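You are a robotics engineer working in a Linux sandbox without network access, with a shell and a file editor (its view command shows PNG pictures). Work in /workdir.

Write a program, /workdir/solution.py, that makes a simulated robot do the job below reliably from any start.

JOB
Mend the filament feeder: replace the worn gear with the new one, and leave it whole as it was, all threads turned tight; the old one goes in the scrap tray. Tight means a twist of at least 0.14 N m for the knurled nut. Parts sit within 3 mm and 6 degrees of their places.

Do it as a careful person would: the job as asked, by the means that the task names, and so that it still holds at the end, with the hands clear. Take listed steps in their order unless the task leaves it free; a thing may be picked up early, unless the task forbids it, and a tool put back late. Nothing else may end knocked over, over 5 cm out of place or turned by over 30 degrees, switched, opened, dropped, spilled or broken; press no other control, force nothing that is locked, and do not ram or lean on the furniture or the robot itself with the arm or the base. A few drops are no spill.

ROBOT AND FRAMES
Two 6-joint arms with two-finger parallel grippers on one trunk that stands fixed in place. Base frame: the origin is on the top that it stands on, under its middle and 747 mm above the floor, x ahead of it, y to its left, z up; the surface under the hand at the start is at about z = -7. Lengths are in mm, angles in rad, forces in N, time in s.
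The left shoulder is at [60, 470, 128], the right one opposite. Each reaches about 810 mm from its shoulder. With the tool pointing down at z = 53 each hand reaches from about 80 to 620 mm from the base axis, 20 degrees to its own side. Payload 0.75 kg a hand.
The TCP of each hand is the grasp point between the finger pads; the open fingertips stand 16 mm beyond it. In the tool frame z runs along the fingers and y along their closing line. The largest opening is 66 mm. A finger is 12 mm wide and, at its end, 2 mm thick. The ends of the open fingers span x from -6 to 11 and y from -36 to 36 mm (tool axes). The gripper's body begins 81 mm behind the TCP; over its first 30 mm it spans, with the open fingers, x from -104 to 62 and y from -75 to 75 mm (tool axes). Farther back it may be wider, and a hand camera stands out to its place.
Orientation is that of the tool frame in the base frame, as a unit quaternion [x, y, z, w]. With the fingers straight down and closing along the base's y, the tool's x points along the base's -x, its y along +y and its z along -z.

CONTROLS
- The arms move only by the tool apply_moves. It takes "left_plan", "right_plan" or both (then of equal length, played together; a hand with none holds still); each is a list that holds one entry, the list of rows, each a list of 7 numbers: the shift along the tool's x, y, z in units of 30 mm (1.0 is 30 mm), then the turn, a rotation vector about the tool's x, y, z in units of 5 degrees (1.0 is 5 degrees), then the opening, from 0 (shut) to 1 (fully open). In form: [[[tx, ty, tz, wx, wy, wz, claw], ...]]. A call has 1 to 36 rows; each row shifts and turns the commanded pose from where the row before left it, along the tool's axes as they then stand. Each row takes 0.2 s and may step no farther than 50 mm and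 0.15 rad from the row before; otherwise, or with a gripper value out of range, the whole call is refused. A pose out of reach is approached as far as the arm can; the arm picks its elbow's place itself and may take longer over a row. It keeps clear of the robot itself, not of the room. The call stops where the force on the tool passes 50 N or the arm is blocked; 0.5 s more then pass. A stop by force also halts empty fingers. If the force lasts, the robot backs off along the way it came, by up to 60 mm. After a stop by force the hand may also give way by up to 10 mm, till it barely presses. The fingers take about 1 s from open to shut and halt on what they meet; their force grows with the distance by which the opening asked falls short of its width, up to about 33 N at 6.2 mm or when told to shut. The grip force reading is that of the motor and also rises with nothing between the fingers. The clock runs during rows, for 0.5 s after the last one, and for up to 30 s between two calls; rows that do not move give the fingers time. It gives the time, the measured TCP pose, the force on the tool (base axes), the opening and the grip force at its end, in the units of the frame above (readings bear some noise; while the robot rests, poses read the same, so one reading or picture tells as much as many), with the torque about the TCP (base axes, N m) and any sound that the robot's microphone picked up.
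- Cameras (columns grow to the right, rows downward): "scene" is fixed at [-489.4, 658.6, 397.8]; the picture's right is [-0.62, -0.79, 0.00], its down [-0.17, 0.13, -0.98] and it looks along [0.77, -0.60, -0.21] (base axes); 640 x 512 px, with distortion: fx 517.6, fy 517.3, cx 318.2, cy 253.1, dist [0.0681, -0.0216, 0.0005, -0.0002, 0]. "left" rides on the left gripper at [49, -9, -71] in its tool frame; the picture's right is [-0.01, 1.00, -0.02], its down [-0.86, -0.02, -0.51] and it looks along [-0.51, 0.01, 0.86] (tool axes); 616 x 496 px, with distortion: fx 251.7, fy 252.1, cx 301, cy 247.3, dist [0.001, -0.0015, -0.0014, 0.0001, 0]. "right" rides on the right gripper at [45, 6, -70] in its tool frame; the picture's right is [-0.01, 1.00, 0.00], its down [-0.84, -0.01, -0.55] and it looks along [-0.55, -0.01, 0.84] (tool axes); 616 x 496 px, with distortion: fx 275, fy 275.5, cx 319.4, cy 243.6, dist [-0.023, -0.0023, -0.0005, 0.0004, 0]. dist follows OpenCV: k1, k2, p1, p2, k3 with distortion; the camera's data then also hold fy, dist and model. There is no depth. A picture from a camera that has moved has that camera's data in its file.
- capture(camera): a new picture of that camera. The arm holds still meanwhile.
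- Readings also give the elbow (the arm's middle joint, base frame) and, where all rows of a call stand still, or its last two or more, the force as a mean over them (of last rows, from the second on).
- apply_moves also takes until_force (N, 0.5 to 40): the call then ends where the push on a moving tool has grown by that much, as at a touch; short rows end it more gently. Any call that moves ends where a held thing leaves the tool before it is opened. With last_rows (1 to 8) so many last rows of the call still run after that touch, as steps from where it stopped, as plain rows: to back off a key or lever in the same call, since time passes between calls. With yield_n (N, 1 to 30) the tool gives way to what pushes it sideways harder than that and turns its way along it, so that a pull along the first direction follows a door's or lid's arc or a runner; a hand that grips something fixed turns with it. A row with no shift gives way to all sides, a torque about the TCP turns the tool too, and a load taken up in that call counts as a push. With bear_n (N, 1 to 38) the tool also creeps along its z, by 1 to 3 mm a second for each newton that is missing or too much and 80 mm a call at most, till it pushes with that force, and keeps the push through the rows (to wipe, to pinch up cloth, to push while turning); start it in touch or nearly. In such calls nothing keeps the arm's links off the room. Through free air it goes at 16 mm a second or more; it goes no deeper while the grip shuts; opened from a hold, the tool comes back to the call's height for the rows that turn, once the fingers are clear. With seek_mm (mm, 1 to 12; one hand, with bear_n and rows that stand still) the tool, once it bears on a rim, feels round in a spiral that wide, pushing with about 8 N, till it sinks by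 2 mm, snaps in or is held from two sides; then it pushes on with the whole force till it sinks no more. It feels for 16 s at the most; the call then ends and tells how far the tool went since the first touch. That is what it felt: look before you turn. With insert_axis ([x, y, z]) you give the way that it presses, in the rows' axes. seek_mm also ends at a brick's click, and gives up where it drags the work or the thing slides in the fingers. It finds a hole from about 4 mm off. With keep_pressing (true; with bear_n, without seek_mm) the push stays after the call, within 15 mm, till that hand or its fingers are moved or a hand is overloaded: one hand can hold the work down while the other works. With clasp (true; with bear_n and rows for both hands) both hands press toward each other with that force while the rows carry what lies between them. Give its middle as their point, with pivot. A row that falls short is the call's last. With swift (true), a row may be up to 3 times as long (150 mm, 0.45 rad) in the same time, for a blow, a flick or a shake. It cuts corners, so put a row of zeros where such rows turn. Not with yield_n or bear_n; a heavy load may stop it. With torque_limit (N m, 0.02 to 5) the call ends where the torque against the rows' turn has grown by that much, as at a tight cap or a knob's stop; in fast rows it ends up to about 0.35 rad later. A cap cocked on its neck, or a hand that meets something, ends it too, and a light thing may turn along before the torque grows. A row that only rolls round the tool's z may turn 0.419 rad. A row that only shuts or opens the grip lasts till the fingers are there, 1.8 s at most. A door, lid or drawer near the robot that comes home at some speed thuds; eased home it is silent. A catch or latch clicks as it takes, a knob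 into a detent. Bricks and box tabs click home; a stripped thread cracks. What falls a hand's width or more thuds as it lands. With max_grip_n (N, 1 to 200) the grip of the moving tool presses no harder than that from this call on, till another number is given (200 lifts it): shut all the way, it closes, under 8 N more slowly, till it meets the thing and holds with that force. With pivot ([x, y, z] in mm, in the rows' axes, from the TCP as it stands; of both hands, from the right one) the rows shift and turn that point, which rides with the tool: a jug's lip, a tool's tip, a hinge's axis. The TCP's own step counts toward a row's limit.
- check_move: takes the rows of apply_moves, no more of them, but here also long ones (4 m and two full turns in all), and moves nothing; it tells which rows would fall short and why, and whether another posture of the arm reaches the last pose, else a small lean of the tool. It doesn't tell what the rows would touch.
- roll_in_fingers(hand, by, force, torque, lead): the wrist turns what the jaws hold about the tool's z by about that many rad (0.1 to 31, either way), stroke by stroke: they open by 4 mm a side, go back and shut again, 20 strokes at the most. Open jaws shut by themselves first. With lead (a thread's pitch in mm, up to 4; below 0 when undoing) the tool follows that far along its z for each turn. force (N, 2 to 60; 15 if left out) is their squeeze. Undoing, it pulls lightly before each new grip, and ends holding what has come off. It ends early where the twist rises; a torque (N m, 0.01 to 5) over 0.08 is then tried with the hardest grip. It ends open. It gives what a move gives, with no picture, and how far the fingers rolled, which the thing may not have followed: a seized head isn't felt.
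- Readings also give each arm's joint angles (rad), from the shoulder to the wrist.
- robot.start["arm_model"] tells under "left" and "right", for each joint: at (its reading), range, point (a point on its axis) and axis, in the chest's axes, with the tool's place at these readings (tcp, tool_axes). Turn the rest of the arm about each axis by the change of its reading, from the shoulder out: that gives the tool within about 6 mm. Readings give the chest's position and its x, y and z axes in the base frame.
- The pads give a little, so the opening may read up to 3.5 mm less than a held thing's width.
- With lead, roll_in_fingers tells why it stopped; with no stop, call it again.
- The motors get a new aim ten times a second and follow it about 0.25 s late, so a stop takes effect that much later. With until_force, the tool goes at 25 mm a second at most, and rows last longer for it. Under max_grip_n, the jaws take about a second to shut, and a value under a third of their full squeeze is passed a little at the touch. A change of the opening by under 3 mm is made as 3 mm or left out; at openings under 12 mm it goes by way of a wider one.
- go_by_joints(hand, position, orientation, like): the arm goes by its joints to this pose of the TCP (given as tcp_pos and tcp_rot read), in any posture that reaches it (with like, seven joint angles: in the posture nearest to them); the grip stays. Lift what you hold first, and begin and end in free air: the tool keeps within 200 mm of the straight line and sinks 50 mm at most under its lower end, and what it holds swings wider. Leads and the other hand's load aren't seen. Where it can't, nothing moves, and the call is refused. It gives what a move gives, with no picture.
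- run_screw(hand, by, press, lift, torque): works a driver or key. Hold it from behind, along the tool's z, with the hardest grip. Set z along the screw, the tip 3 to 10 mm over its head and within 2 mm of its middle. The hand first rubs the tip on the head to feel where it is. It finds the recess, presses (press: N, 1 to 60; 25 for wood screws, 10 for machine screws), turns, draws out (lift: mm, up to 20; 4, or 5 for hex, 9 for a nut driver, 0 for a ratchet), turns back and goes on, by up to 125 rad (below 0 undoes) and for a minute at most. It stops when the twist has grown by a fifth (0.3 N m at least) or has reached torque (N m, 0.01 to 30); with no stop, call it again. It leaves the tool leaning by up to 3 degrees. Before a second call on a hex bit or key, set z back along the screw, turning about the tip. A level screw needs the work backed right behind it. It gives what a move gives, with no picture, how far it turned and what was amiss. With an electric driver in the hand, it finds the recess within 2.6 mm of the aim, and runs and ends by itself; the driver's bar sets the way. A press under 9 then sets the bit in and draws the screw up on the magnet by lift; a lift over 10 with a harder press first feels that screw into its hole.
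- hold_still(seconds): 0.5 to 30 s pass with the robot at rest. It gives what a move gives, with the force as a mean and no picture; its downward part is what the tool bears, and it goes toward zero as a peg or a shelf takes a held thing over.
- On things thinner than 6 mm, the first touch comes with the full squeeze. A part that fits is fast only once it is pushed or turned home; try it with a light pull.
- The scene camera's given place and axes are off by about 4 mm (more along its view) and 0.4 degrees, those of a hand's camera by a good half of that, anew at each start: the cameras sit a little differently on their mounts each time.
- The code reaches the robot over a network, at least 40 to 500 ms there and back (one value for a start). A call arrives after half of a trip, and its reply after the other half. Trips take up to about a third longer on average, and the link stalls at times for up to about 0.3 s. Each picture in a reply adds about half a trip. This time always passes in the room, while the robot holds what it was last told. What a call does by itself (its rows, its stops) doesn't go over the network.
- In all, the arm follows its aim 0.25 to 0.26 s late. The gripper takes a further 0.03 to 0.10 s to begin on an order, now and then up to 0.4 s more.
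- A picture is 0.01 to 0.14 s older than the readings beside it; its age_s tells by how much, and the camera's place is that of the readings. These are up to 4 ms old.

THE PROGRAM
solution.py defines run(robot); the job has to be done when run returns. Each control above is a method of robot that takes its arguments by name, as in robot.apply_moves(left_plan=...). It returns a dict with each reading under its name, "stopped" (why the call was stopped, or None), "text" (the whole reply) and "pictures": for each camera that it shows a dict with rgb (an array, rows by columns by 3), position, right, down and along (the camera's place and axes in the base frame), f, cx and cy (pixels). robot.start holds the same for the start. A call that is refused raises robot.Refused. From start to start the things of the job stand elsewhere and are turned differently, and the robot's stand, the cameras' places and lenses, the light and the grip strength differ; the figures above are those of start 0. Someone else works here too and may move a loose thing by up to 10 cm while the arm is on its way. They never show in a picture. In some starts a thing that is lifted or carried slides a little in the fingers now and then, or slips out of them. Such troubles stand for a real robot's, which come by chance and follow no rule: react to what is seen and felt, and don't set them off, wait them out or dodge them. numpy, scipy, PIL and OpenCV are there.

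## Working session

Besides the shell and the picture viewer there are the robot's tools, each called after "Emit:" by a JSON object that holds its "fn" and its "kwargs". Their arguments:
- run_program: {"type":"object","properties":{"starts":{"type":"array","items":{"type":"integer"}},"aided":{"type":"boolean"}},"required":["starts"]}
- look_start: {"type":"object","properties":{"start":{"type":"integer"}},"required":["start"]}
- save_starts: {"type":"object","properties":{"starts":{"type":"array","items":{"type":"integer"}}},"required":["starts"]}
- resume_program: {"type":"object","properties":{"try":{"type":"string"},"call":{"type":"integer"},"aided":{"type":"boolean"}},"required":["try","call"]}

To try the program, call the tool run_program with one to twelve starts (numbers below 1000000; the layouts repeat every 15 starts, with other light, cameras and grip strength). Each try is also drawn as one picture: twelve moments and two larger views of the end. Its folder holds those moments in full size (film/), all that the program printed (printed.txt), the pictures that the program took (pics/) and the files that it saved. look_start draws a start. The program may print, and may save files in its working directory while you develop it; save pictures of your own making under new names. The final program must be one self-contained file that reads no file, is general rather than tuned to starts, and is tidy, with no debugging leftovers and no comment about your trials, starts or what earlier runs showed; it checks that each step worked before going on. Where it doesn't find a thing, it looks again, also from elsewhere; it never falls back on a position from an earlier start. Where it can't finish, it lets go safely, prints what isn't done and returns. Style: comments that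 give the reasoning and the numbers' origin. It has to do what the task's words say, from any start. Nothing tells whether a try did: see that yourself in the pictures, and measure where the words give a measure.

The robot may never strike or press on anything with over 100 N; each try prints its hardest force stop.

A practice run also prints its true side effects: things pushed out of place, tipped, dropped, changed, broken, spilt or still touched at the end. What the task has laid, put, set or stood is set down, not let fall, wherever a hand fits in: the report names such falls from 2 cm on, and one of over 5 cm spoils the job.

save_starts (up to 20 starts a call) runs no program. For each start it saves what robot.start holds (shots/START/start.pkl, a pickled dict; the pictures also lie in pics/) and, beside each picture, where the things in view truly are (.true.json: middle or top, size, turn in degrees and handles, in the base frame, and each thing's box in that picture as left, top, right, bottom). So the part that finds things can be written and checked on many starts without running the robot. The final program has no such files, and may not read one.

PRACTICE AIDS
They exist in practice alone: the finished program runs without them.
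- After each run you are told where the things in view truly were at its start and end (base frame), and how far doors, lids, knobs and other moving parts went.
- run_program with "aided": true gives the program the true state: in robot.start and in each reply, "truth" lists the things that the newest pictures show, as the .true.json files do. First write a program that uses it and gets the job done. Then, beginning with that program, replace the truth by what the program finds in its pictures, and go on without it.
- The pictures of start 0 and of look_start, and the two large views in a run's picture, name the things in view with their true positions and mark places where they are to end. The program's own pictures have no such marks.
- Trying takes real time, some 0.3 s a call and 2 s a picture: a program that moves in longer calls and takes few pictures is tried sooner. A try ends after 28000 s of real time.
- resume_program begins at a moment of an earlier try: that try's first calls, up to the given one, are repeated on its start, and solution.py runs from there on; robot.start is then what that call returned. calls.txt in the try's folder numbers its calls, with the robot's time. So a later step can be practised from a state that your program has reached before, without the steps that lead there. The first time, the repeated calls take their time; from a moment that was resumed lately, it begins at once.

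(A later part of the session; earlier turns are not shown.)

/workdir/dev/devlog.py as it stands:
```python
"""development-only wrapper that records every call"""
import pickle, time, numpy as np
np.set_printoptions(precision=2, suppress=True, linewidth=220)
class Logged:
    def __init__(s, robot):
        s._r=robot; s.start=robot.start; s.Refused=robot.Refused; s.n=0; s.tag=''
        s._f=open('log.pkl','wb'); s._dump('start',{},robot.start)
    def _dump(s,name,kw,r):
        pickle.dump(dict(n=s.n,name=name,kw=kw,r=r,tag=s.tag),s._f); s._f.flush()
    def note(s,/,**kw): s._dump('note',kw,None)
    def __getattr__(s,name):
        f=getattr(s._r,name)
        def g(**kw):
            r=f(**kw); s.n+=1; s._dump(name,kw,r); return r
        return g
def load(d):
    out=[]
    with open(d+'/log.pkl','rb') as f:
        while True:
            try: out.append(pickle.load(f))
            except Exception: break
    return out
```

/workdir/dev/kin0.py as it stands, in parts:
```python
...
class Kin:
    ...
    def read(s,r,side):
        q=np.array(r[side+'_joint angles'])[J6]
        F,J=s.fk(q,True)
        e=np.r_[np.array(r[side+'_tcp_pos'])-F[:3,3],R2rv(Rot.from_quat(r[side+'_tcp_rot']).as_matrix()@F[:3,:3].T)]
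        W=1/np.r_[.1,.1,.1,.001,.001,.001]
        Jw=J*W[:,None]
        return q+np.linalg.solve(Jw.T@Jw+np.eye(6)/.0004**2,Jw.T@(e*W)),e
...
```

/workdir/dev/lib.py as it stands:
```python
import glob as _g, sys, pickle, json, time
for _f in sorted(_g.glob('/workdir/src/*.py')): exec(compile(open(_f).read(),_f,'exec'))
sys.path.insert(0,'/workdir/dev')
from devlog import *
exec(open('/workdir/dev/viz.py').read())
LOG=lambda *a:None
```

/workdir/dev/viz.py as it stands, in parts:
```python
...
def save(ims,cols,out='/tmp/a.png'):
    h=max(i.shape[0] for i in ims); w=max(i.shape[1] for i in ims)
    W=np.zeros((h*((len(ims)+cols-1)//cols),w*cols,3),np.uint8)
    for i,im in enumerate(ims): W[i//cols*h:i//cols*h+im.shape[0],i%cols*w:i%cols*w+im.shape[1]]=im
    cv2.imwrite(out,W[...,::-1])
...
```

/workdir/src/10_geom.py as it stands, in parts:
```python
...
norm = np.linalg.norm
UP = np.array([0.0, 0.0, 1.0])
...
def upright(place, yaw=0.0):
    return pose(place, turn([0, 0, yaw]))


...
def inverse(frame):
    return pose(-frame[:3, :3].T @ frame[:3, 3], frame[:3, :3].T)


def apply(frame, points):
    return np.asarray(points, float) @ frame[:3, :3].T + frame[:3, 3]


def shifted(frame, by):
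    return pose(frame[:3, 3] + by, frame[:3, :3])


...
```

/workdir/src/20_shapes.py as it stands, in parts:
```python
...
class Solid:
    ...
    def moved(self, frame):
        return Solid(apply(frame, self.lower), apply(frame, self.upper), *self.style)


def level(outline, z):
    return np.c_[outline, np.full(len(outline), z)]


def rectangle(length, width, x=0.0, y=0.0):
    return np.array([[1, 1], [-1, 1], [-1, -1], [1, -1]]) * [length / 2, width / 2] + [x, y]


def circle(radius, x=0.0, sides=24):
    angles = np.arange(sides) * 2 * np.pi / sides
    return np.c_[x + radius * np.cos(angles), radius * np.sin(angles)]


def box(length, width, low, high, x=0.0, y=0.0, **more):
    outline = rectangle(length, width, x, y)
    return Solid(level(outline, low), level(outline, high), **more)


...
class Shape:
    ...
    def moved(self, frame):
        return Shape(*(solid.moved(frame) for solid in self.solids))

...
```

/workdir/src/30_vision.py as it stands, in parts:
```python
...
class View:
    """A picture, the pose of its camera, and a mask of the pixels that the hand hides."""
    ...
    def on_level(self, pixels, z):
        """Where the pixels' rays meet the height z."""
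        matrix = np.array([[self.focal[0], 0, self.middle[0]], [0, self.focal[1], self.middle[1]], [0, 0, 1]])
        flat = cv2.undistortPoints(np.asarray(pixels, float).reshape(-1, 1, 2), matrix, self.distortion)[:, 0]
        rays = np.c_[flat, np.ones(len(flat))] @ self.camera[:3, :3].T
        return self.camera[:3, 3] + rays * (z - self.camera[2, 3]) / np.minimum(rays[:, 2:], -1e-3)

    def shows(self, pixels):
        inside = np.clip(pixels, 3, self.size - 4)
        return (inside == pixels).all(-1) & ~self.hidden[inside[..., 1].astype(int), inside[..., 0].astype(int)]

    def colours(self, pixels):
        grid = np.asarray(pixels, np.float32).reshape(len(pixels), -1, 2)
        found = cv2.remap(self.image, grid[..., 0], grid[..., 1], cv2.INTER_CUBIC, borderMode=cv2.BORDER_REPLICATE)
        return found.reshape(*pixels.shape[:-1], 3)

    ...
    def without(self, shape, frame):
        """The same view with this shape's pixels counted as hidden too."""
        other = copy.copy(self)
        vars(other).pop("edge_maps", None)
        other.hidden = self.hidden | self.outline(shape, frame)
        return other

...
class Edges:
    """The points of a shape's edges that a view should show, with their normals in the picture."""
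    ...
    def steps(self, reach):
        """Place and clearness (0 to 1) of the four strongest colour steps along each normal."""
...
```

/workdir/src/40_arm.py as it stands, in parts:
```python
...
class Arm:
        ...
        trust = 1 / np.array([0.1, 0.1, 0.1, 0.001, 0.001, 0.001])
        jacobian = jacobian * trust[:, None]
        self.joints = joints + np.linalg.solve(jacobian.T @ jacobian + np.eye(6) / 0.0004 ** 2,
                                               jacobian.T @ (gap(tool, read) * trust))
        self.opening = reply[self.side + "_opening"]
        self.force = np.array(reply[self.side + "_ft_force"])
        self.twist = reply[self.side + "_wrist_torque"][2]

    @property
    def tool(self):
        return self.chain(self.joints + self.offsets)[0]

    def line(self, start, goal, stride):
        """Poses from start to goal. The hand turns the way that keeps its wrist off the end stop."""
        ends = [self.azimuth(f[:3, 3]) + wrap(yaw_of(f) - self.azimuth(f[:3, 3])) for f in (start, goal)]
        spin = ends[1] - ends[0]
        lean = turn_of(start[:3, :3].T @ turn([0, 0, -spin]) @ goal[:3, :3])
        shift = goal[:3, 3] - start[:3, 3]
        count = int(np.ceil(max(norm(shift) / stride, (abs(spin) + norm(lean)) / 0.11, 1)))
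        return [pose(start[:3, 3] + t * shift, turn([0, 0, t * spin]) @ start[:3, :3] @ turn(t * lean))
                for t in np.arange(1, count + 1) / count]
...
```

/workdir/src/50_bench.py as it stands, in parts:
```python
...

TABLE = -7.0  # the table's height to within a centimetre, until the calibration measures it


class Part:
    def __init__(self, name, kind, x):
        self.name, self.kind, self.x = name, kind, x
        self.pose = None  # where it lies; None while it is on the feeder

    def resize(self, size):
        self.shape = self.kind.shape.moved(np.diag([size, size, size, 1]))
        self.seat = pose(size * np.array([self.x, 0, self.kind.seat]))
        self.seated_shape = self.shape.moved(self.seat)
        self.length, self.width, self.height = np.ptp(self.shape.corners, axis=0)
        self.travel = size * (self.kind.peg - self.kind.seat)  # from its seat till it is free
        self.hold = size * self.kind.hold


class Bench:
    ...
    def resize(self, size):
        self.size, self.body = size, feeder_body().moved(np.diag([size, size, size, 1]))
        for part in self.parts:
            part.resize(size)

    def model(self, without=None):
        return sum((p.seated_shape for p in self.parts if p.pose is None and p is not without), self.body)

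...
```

```bash
cd /workdir && python - <<'E'
s=open('src/50_bench.py').read().rstrip('\n')+'''

    def map_table(self, views):
        """Mark where some view shows bare table, and find the trays. Tells whether both were found."""
        cells = level(GRID.reshape(-1, 2), self.table).reshape(*GRID.shape[:2], 3)
        around = norm(cells - self.feeder[:3, 3], axis=2) < 200  # most of this is table
        bare, trays = np.zeros(GRID.shape[:2], bool), {"scrap": [], "parts": []}
        for view in views:
            pixels = view.pixels(cells)
            seen = view.without(self.model(), self.feeder).shows(pixels)
            if (seen & around).sum() < 0.3 * around.sum():
                continue
            wood = np.median(tones(view.colours(pixels))[seen & around], 0)
            light, redder, bluer = np.moveaxis(tones(view.colours(pixels)) - wood, 2, 0)
            # The grain and the lighting stay within these bounds. The floor is about half as bright.
            bare |= seen & (light > -0.3) & (np.hypot(redder / 0.09, bluer / 0.2) < 1)
            _, redder, bluer = np.moveaxis(tones(view.image) - wood, 2, 0)
            trays["scrap"] += self.trays_in(view, (redder > 0.25) | (redder > 0.1) & (bluer > 0.15), 19)
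            trays["parts"] += self.trays_in(view, (redder < -0.3) & (bluer > 0.6), 10)
        if not all(trays.values()):
            return False
        self.scrap_tray, self.parts_tray = (max(found, key=lambda tray: tray.support) for found in trays.values())
        _, regions = cv2.connectedComponents(cv2.morphologyEx(bare.astype(np.uint8), cv2.MORPH_OPEN, np.ones((3, 3))))
        bare = np.isin(regions, regions[norm(cells - self.feeder[:3, 3], axis=2) < 100]) & (regions > 0)
        for tray in (self.scrap_tray, self.parts_tray):
            bare &= tray.depth(cells) < -3
        self.room = cv2.distanceTransform(np.pad(bare, 1).astype(np.uint8), cv2.DIST_L2, 5)[1:-1, 1:-1] * CELL
        self.new.pose = shifted(self.parts_tray.frame, TRAY_FLOOR * UP)
        self.dbg = trays
        return True

    def trays_in(self, view, mask, height):
        """The patches of a mask that have a tray's size and outline."""
        mask = cv2.morphologyEx((mask & ~view.hidden).astype(np.uint8), cv2.MORPH_OPEN, np.ones((2, 2)))
        for contour in cv2.findContours(mask, cv2.RETR_EXTERNAL, cv2.CHAIN_APPROX_SIMPLE)[0]:
            if min(cv2.boundingRect(contour)[2:]) < 40:
                continue
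            outline = cv2.convexHull(view.on_level(contour, self.table + height)[:, :2].astype(np.float32))
            middle, size, degrees = cv2.minAreaRect(outline)
            if min(size) > 80 and max(size) < 210 and cv2.contourArea(outline) > 0.85 * np.prod(size):
                frame, rim = upright([*middle, self.table], np.radians(degrees)), Shape(box(*size, height - 1, height))
                edges = Edges(view, rim, frame, hidden_too=True)
                support = (edges.steps(3)[1][:, 0] * view.shows(edges.pixels)).mean()
                if support > 0.5:
                    yield Tray(frame, np.array(size), height, support)


'''
s=s.replace('''class Part:''','''def tones(colours):
    """Brightness, red over green and blue over green, as logarithms: a change of light only shifts them."""
    red, green, blue = np.moveaxis(np.log(np.maximum(colours, 0) + 10), -1, 0)
    return np.stack([green, red - green, blue - green], -1)


class Tray(collections.namedtuple("Tray", "frame size height support")):
    def depth(self, points):
        """How far inside its outline the points lie."""
        return (self.size / 2 - np.abs(apply(inverse(self.frame), points)[..., :2])).min(-1)

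    def walls(self):
        length, width = self.size
        return Shape(*(box(8, width, 0, self.height, x=side * (length / 2 - 2)) for side in (1, -1)),
                     *(box(length, 8, 0, self.height, y=side * (width / 2 - 2)) for side in (1, -1))).moved(self.frame)


class Part:''')
s=s.replace("until the calibration measures it\n","until the calibration measures it\nTRAY_FLOOR = 4.0\nCELL = 5.0\nGRID = np.stack(np.meshgrid(np.arange(-200, 520, CELL), np.arange(-440, 440, CELL)), -1)\n")
s=s.replace('''    def model(''','''    @property
    def table(self):
        return self.feeder[2, 3]

    def model(''')
open('src/50_bench.py','w').write(s)
E
cat >> dev/viz.py <<'E'
def sv(n):
    S=pickle.load(open(f'/tmp/sv{n}.pkl','rb')); V=[]
    for d in S['views']: v=View.__new__(View); vars(v).update(d); V.append(v)
    b=Bench(); b.resize(S['s']); b.feeder=S['F']; return b,V,S
def mapim(b,V,extra=()):
    g=np.stack(np.meshgrid(np.arange(-200,520,2.5),np.arange(-440,440,2.5)),-1); c=np.dstack([g,np.full(g.shape[:2],b.table)]); im=np.zeros((*g.shape[:2],3)); best=np.full(g.shape[:2],1e9)
    for v in V:
        p=v.pixels(c); d=norm(g-v.camera[:2,3],axis=2)/v.camera[2,3]**2; m=v.shows(p)&(d<best); im[m]=v.colours(p)[m]; best[m]=d[m]
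    im=(255*(im.clip(0,255)/255)**.8).astype(np.uint8); P=lambda p:np.round((np.array(p)[...,:2]-[-200,-440])/2.5).astype(np.int32)
    if hasattr(b,'room'):
        r=cv2.resize(b.room,None,fx=2,fy=2)
        for t,col in((3,(0,255,0)),(40,(255,255,255))): cv2.drawContours(im,cv2.findContours((r>t).astype(np.uint8),cv2.RETR_LIST,1)[0],-1,col,1)
        for t in(b.scrap_tray,b.parts_tray): cv2.polylines(im,[P(apply(t.frame,level(rectangle(*t.size),0)))],True,(255,0,255),1)
    for p,r in extra: cv2.circle(im,tuple(P(p).tolist()),int(r/2.5),(0,255,255),1)
    return np.ascontiguousarray(im.transpose(1,0,2)[::-1,::-1])
E
cat > dev/map1.py <<'E'
exec(open('/workdir/dev/lib.py').read())
import glob; ims=[]
for f in sorted(glob.glob('/tmp/sv*.pkl')):
    n=f[7:-4]; b,V,S=sv(n); t0=time.time(); ok=b.map_table(V)
    print(n,ok,round(time.time()-t0,1),*[(k,[(round(float(t.support),2),int(norm(t.frame[:2,3]-S['truth'].get(k+' tray',{'centre':t.frame[:3,3]})['centre'][:2]))) for t in ts]) for k,ts in getattr(b,'dbg',{}).items()]); ims.append(mapim(b,V))
save(ims,4)
E
python dev/map1.py
```

```text
15 True 0.3 ('scrap', [(0.82, 7), (0.94, 5), (0.93, 2), (0.74, 5), (0.86, 6), (0.85, 7), (0.78, 6)]) ('parts', [(0.87, 4), (0.99, 5), (0.99, 4), (0.88, 5), (0.75, 4), (0.98, 6)])
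16 True 0.2 ('scrap', [(0.99, 3)]) ('parts', [(0.96, 7), (0.98, 8), (1.0, 5), (0.99, 6), (0.98, 6), (0.91, 7)])
17 True 0.2 ('scrap', [(0.97, 1), (0.89, 2)]) ('parts', [(1.0, 5), (0.6, 28), (0.74, 17)])
19 True 0.2 ('scrap', [(0.79, 21), (0.99, 4), (0.8, 8)]) ('parts', [(0.71, 44), (0.76, 15)])
20 True 0.2 ('scrap', [(0.85, 1), (0.77, 0), (0.69, 4), (0.87, 9), (0.92, 7), (0.64, 13), (0.9, 4), (0.83, 8)]) ('parts', [(0.8, 24), (0.64, 11), (0.58, 9)])
21 True 0.3 ('scrap', [(0.95, 7), (0.9, 4), (0.95, 4), (0.97, 4), (0.79, 3), (0.88, 7), (0.9, 8), (0.91, 5), (0.83, 7)]) ('parts', [(0.84, 3), (0.99, 1), (1.0, 0), (0.99, 4), (0.99, 4), (0.99, 4), (0.84, 3), (0.98, 3)])
22 True 0.3 ('scrap', [(0.99, 3), (0.71, 15), (0.66, 3)]) ('parts', [(0.74, 2), (0.93, 3), (1.0, 7), (0.82, 6), (0.98, 7), (0.73, 4), (0.95, 6)])
23 True 0.2 ('scrap', [(0.63, 6), (0.9, 4), (0.74, 3), (0.69, 8), (0.78, 1), (0.53, 20)]) ('parts', [(0.99, 7)])
26 True 0.3 ('scrap', [(0.9, 4), (0.97, 3), (0.89, 9), (0.89, 7), (0.81, 10), (0.63, 6), (0.89, 9)]) ('parts', [(0.84, 0), (1.0, 1), (0.98, 2), (0.99, 2), (0.9, 2), (0.82, 3)])
28 True 0.2 ('scrap', [(0.91, 3), (0.72, 4), (0.91, 5), (0.93, 4), (0.83, 6), (0.67, 6), (0.83, 7)]) ('parts', [(1.0, 6), (0.7, 26), (0.52, 31), (0.6, 25)])
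29 True 0.2 ('scrap', [(0.63, 2), (0.81, 2), (0.75, 4), (0.94, 4), (0.94, 3), (0.88, 7)]) ('parts', [(0.93, 6), (0.99, 6), (1.0, 5), (0.6, 17), (0.72, 20)])
```

View /tmp/a.png

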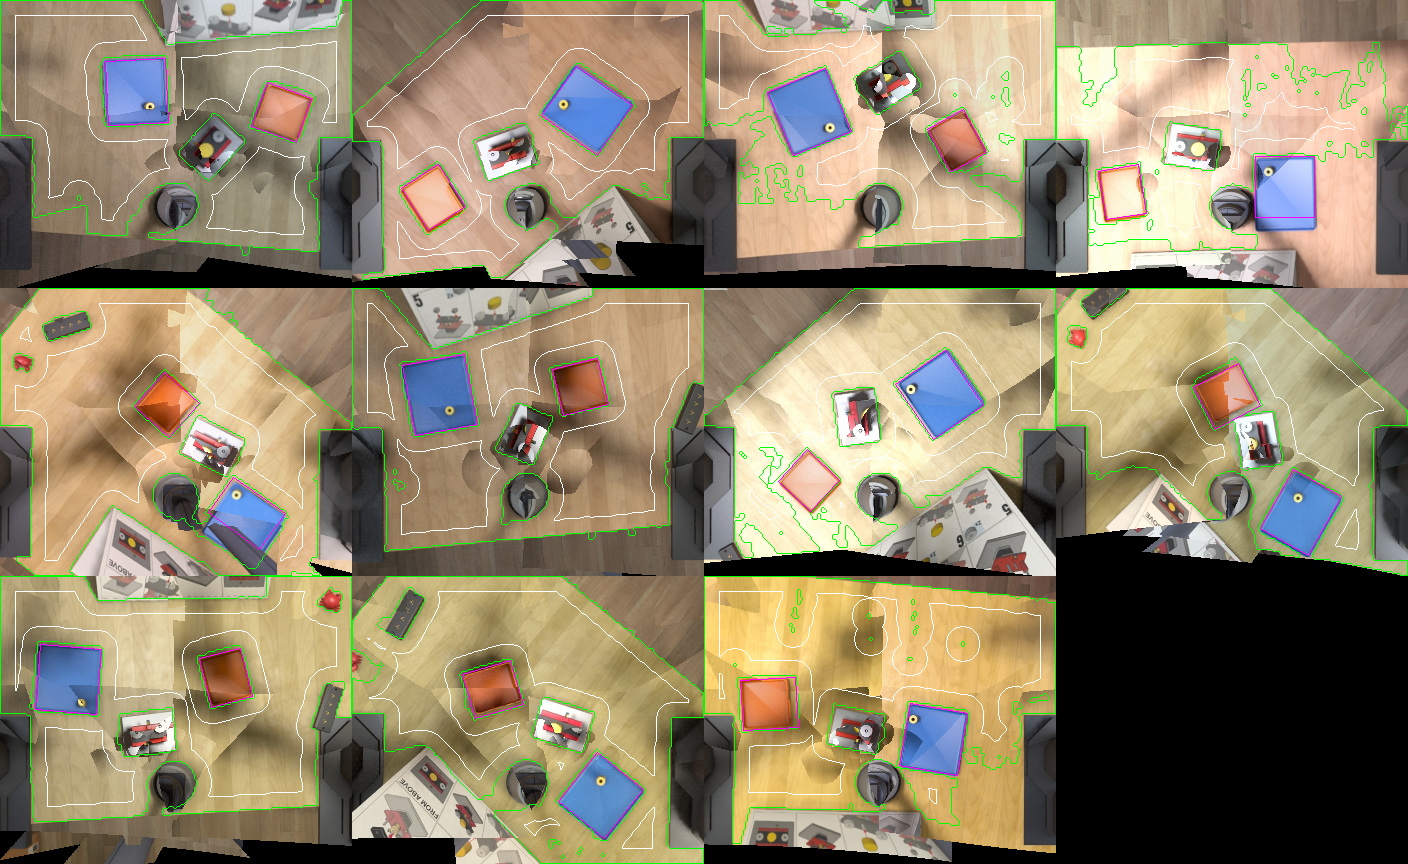

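```bash
cd /workdir && python - <<'E'
s=open('src/50_bench.py').read()
i=s.index("            pixels = view.pixels(cells)"); j=s.index("        if not all(trays.values())")
s=s[:i]+'''            pixels = view.pixels(cells)
            seen = view.without(self.model(), self.feeder).shows(pixels)
            if (seen & around).sum() < 0.15 * around.sum():
                continue
            wood = np.median(tones(view.colours(pixels))[seen & around], 0)
            columns, rows = pixels[seen].round().astype(int).T
            bare[seen] |= wood_in(view, wood)[rows, columns]
            _, redder, bluer = np.moveaxis(tones(view.image) - wood, 2, 0)
            for least in (0.12, 0.25, 0.4):  # glare washes the colours out, so several bounds are tried
                trays["scrap"] += self.trays_in(view, redder > least, 19)
                trays["parts"] += self.trays_in(view, bluer - redder > 0.5 + least, 10)
'''+s[j:]
s=s.replace('''class Tray(''','''def wood_in(view, wood):
    """The pixels that show bare table: patches of about its tone, grown up to the nearest sharp edges."""
    tone = tones(cv2.GaussianBlur(view.image, (0, 0), 1.2)) - wood
    slope = np.hypot(*(norm(cv2.Sobel(tone, -1, *order), axis=2) for order in ((1, 0), (0, 1)))) / 8
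    light, redder, bluer = np.moveaxis(tone, 2, 0)
    off_colour = np.hypot(redder / 0.09, bluer / 0.2)  # the grain stays under 1; glare takes it up to 3
    # Grain and shadows change by under 3 % a pixel. The floor is about half as bright as the table.
    plain = (slope < 0.03) & (off_colour < 3) & (light > -0.6) & ~view.hidden
    _, patches = cv2.connectedComponents(cv2.erode(plain.astype(np.uint8), np.ones((3, 3))), connectivity=4)
    share = np.bincount(patches.ravel(), ((off_colour < 1) & (light > -0.25)).ravel()) / np.bincount(patches.ravel())
    return (share[patches] > 0.2) & (patches > 0)


class Tray(''')
open('src/50_bench.py','w').write(s)
E
sed -i 's/for t in ts\])/for t in sorted(ts,key=lambda t:-t.support)[:2]],len(ts))/' dev/map1.py; python dev/map1.py
```

```text
15 True 0.9 ('scrap', [(0.98, 5), (0.94, 5)], 21) ('parts', [(0.99, 4), (0.99, 5)], 21)
16 True 0.7 ('scrap', [(0.99, 3), (0.97, 3)], 2) ('parts', [(1.0, 5), (0.99, 5)], 18)
17 True 0.6 ('scrap', [(0.99, 1), (0.97, 1)], 6) ('parts', [(1.0, 5), (1.0, 5)], 12)
19 True 0.6 ('scrap', [(0.99, 4), (0.92, 5)], 6) ('parts', [(0.81, 4), (0.81, 5)], 8)
20 True 0.6 ('scrap', [(0.95, 4), (0.94, 7)], 20) ('parts', [(0.76, 25), (0.64, 11)], 6)
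21 True 0.9 ('scrap', [(1.0, 5), (0.97, 4)], 28) ('parts', [(1.0, 0), (1.0, 0)], 24)
22 True 0.7 ('scrap', [(1.0, 2), (0.99, 3)], 9) ('parts', [(1.0, 6), (1.0, 7)], 24)
23 True 0.6 ('scrap', [(0.93, 4), (0.9, 4)], 17) ('parts', [(0.98, 7), (0.98, 7)], 3)
26 True 0.8 ('scrap', [(1.0, 3), (0.97, 3)], 26) ('parts', [(1.0, 1), (0.99, 1)], 21)
28 True 0.7 ('scrap', [(0.97, 4), (0.94, 4)], 21) ('parts', [(1.0, 6), (1.0, 6)], 9)
29 True 0.8 ('scrap', [(0.95, 5), (0.95, 5)], 18) ('parts', [(1.0, 5), (0.99, 5)], 25)
```

View /tmp/a.png

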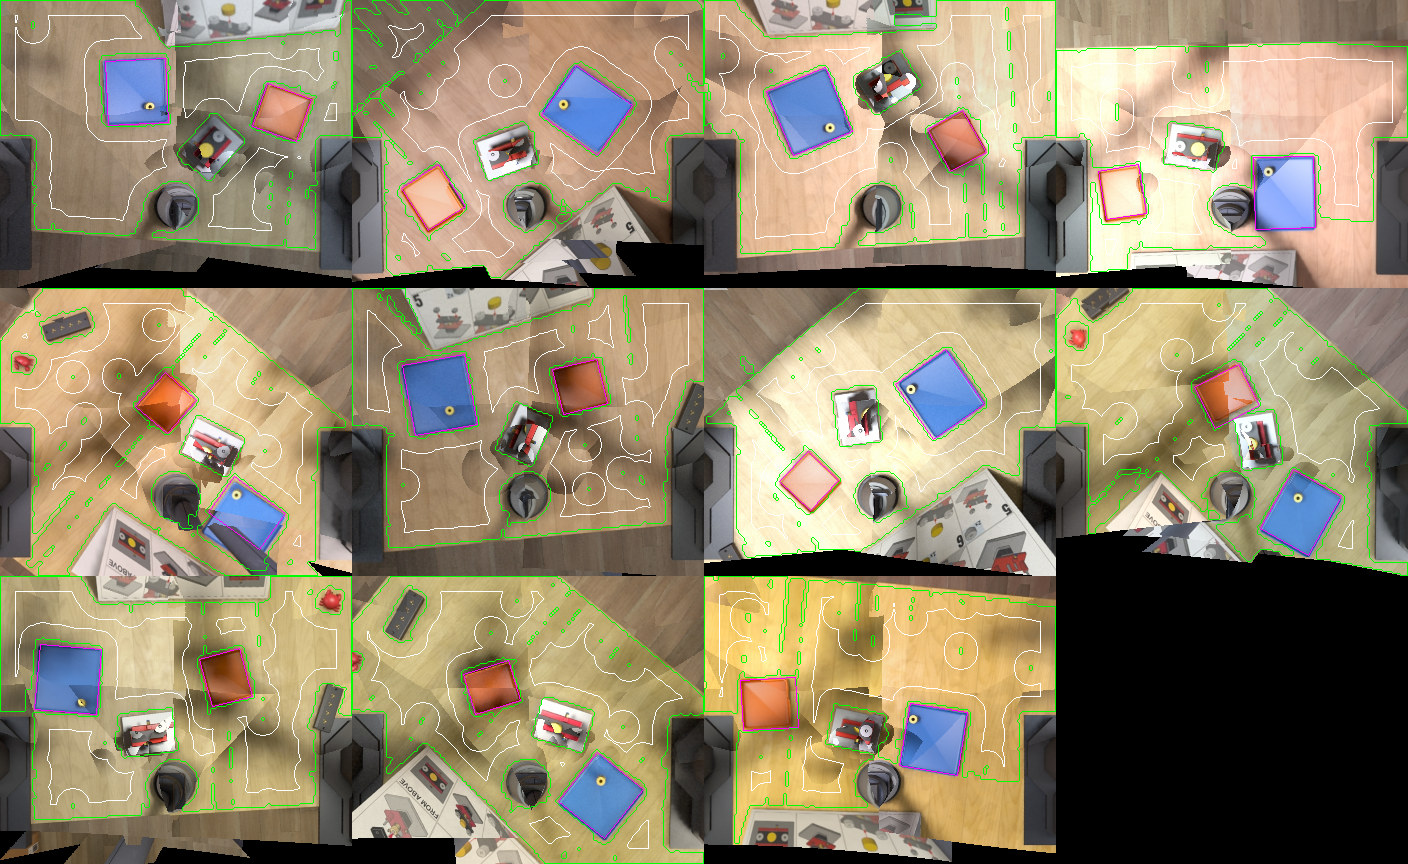

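```bash
cd /workdir && python - <<'E'
s=open('src/50_bench.py').read()
s=s.replace('''bare, trays = np.zeros(GRID.shape[:2], bool), {''','''votes, trays = np.zeros(GRID.shape[:2]), {''')
s=s.replace('''            bare[seen] |= wood_in(view, wood)[rows, columns]''','''            votes[seen] += wood_in(view, wood)[rows, columns] - 0.3  # tall things and shadows hide some of it''')
s=s.replace('''        _, regions = cv2.connectedComponents(cv2.morphologyEx(bare.astype(np.uint8), cv2.MORPH_OPEN, np.ones((3, 3))))
''','''        bare = cv2.morphologyEx((votes > 0).astype(np.uint8), cv2.MORPH_CLOSE, np.ones((3, 3)))  # over the planks' seams
        _, regions = cv2.connectedComponents(cv2.morphologyEx(bare, cv2.MORPH_OPEN, np.ones((3, 3))))
''')
s=s.replace('''    share = np.bincount(patches.ravel(), ((off_colour < 1) & (light > -0.25)).ravel()) / np.bincount(patches.ravel())
    return (share[patches] > 0.2) & (patches > 0)''','''    alike = (off_colour < 1) & (light > -0.25)
    share = np.bincount(patches.ravel(), alike.ravel()) / np.bincount(patches.ravel())
    return alike | (share[patches] > 0.2) & (patches > 0)''')
s=s.replace('''            wood = np.median(tones(view.colours(pixels))[seen & around], 0)
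''','''            wood = np.diag(np.percentile(tones(view.colours(pixels))[seen & around], [70, 50, 50], axis=0))
''')
open('src/50_bench.py','w').write(s)
E
python dev/map1.py | cut -c1-110
```

```text
15 True 1.0 ('scrap', [(0.98, 5), (0.94, 5)], 21) ('parts', [(0.99, 4), (0.99, 5)], 21)
16 True 0.7 ('scrap', [(0.99, 3), (0.97, 3)], 2) ('parts', [(1.0, 5), (0.99, 5)], 18)
17 True 0.7 ('scrap', [(0.99, 1), (0.97, 1)], 6) ('parts', [(1.0, 5), (1.0, 5)], 12)
19 True 0.7 ('scrap', [(0.99, 4), (0.92, 5)], 6) ('parts', [(0.81, 4), (0.81, 5)], 8)
20 True 0.7 ('scrap', [(0.95, 4), (0.94, 7)], 20) ('parts', [(0.76, 25), (0.64, 11)], 6)
21 True 1.0 ('scrap', [(1.0, 5), (0.97, 4)], 28) ('parts', [(1.0, 0), (1.0, 0)], 24)
22 True 0.8 ('scrap', [(1.0, 2), (0.99, 3)], 9) ('parts', [(1.0, 6), (1.0, 7)], 24)
23 True 0.7 ('scrap', [(0.93, 4), (0.9, 4)], 17) ('parts', [(0.98, 7), (0.98, 7)], 3)
26 True 0.9 ('scrap', [(1.0, 3), (0.97, 3)], 26) ('parts', [(1.0, 1), (0.99, 1)], 21)
28 True 0.8 ('scrap', [(0.97, 4), (0.94, 4)], 21) ('parts', [(1.0, 6), (1.0, 6)], 9)
29 True 0.8 ('scrap', [(0.95, 5), (0.95, 5)], 18) ('parts', [(1.0, 5), (0.99, 5)], 25)
```

View /tmp/a.png

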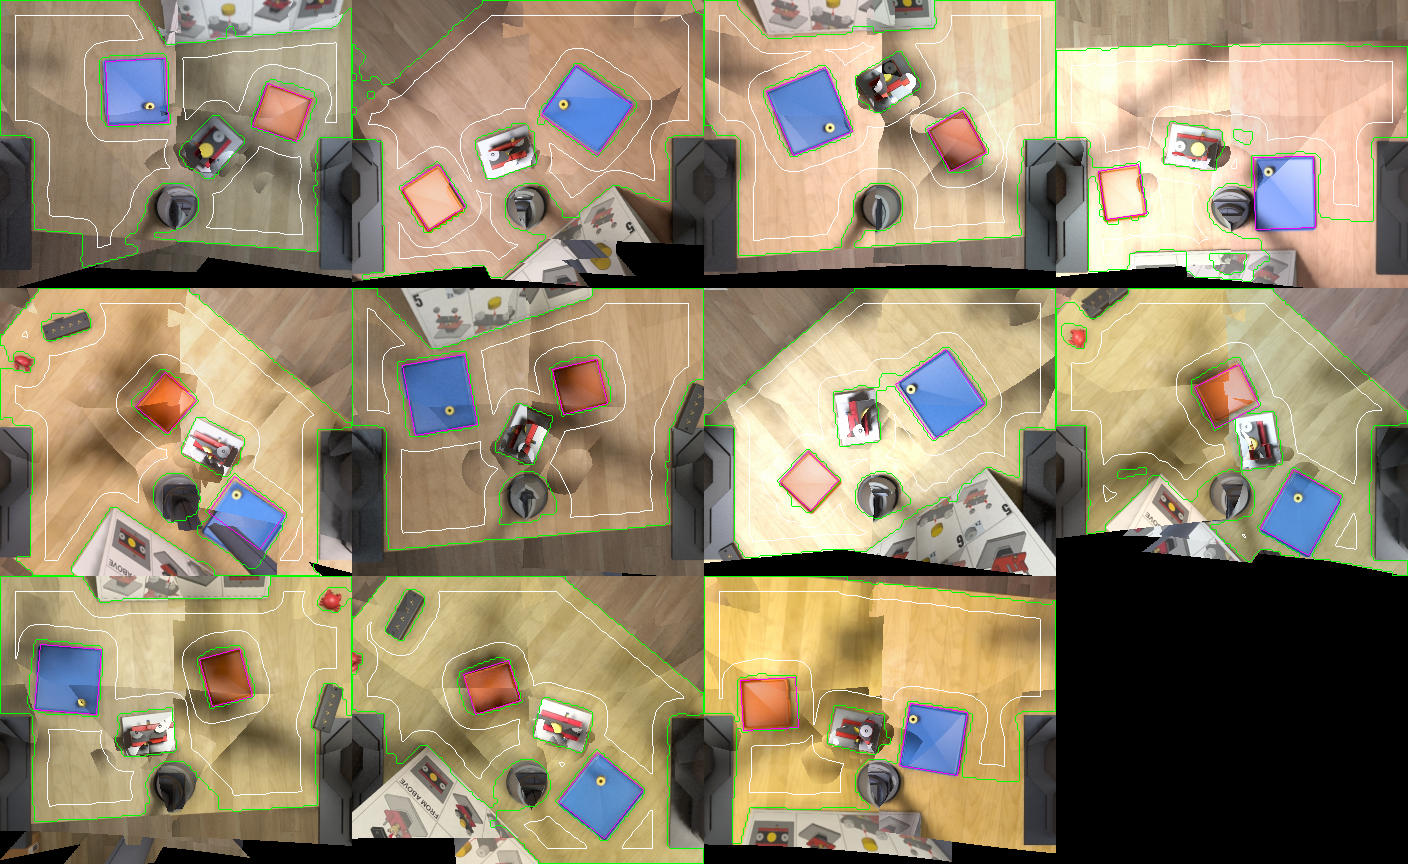

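```bash
cd /workdir && cut -c1-330 runs/013_start0/solution.py | sed -n 4,34p; grep -A14 "===== nutp" runs/013_start0/out.txt | cut -c1-150;  grep "height\|pull" runs/013_start0/out.txt | cut -c1-120 | head -30
```

```text
    HOLD=dict(knob=2,nutp=4,nutm=4,cover=1,gear=10.5); W=dict(knob=27.5,nutp=22,nutm=22,cover=36,gear=21.5); high=x.F[2,3]+135
    t=[t for t in robot.start['truth'] if t['name']=='scrap tray' and 'top' in t][0]; spots['gear']=np.array(t['top'])+gap(x.F0,x.F)[:3]
    for n in ('knob','nutp','nutm','cover','gear'):
        print('=====',n); x.yaw=wy; sh=x.sh[SEATS[n][0]]; up=np.array([0,0,16+HOLD[n]]); p=x.seat(n)+up
        a.claw=W[n]+16; x.go([*p[:2],high],exact=True); x.refit(n+' hover'); p=x.seat(n)+up
        x.go(p,stride=4,exact=True); x.st(p)
        if 'nut' in n:
            x.on.remove(n); f=upright(x.seat(n)); a.claw=33
            for i in range(12):
                a.relax(); t0=a.tool; a.roll_to(2.7); x.yaw=yaw_of(a.tool); print('  drift',a.miss(t0)[:3])
                v=x.look('nut'); x.F,m=search(v.without(sh,f),x.model(),x.F,6); x.F,sup=fit_pose([v.without(sh,f)],x.model(),x.F,[2,2,2,1e-6,1e-6,.02])
                f=upright([*x.seat(n)[:2],f[2,3]]); f,s2=fit_pose([v],sh,f,[.5,.5,2,1e-6,1e-6,1e-6]); print('  nut',round(sup,2),round(s2,2),f[:3,3]-x.seat(n),[(t['centre'],t['yaw'],t['tilt']) for t in x.truth if 'nut' in t['name'] and norm(t['centre'][:2]-p[:2])<25 or 'body' in t['name']])
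                p=f[:3,3]+up; x.st(p); a.relax(); a.set_claw(0); a.roll_to(-2.7); x.rep('stroke',p); x.yaw=yaw_of(a.tool)
                if f[2,3]-x.seat(n)[2]>2.5:
                    z=a.tool[2,3]; sag=a.sag.copy(); a.move(shifted(a.tool,[0,0,4]),exact=True,stride=2); print('  pull',a.tool[2,3]-z,a.force)
                    if a.tool[2,3]-z>2.5: break
                    a.sag=sag; a.relax()
                a.set_claw(33)
        else: a.set_claw(0); x.rep('shut',p); x.look(n+' shut'); x.on.remove(n)
        x.go([*a.tool[:2,3],high+5],stride=4,exact=True); x.rep('up',p); v=x.look(n+' up')
        f,m=search(v,sh,upright(a.tool[:3,3]-up,yaw_of(x.F)),5); f,sup=fit_pose([v],sh,f,[3,3,3,.05,.05,.05]); print('  held',round(sup,2),apply(inverse(a.tool),f[:3,3]),f[:2,2]*57)
        q=spots[n]+up; x.yaw=a.azimuth(q)+x.g*.5; x.go([*q[:2],high+5]); x.go(q+[0,0,12],exact=True); x.go(q+[0,0,-8],stride=1.5,exact=True,until_force=4); x.rep('touch',q); spots[n]=a.tool
        a.set_claw(W[n]+14); a.move(shifted(a.tool,[0,0,30]),exact=True,stride=5); x.look(n+' left'); x.tell(n[:3],'body'); x.go([*q[:2],high])
        if n=='cover':
            x.yaw=wy; x.go([*x.F[:2,3],high]); x.checkpoint()
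            for d in (1.2,-1.2): a.move(fingers_down([*x.F[:2,3],high]-15*heading(wy+d),wy+d)); x.look('open')
    x.yaw=wy; a.claw=66; x.go([*x.F[:2,3],high])
    for d in (1.2,-1.2,0): a.move(fingers_down([*x.F[:2,3],high]-15*heading(wy+d),wy+d)); x.look('bare')
    x.checkpoint()
===== nutp
refit nutp hover 0.62 [ 0.79  0.16 -0.58  0.    0.   -0.21]
  settle 4 [ 0.27 -0.23 -0.78 -0.1   0.12  0.05]
  drift [-0.25  0.06 -0.02]
  nut 0.53 0.64 [-0.04 -0.39  0.88] [([145.0, -92.0, 40.0], -42.0, 0), ([173.0, -117.0, 83.0], 80.0, 0)]
  settle 1 [-0.05  0.2  -0.35  0.21  0.    0.13]
46 stroke t 66.8 err [-0.42 -0.09  1.06] F [-0.6 -2.2  0.9] T [0.23, 0.06, -0.03] op 19.0 32.8  {}
  drift [ 0.45 -0.57  0.07]
  nut 0.53 0.63 [-0.05 -0.26  1.87] [([145.0, -92.0, 40.0], -42.0, 0), ([173.0, -117.0, 83.0], 26.0, 0)]
  settle 1 [-0.3   0.1  -0.15  0.12  0.13  0.09]
54 stroke t 79.1 err [ 0.08 -0.12  0.56] F [0.3 1.8 3.1] T [-0.13, 0.02, -0.06] op 19.2 32.8  {}
  drift [ 0.46 -0.27  0.29]
  nut 0.56 0.63 [-0.04 -0.37  2.36] [([145.0, -92.0, 40.0], -42.0, 0), ([173.0, -117.0, 84.0], -22.0, 0)]
  settle 7 [-0.11 -0.06 -0.05  0.16  0.11 -0.24]
68 stroke t 97.5 err [0.52 0.5  0.54] F [-0.8  0.8  2.9] T [-0.19, -0.03, -0.01] op 19.2 33.4  {}
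  pull 0.04737063354940574 [ -0.3  -0.3 -12. ]
  pull 3.6469955726577155 [-0.1  1.1 -3.9]
  pull 0.7328611589109926 [-1.1 -1.6 -7.6]
  pull 0.2107400889642861 [ 0.5  1.2 -8.5]
  pull 2.364245049138873 [ 0.6  1.2 -4.3]
  pull 4.211320271220927 [ 1.2  0.8 -4.1]
```

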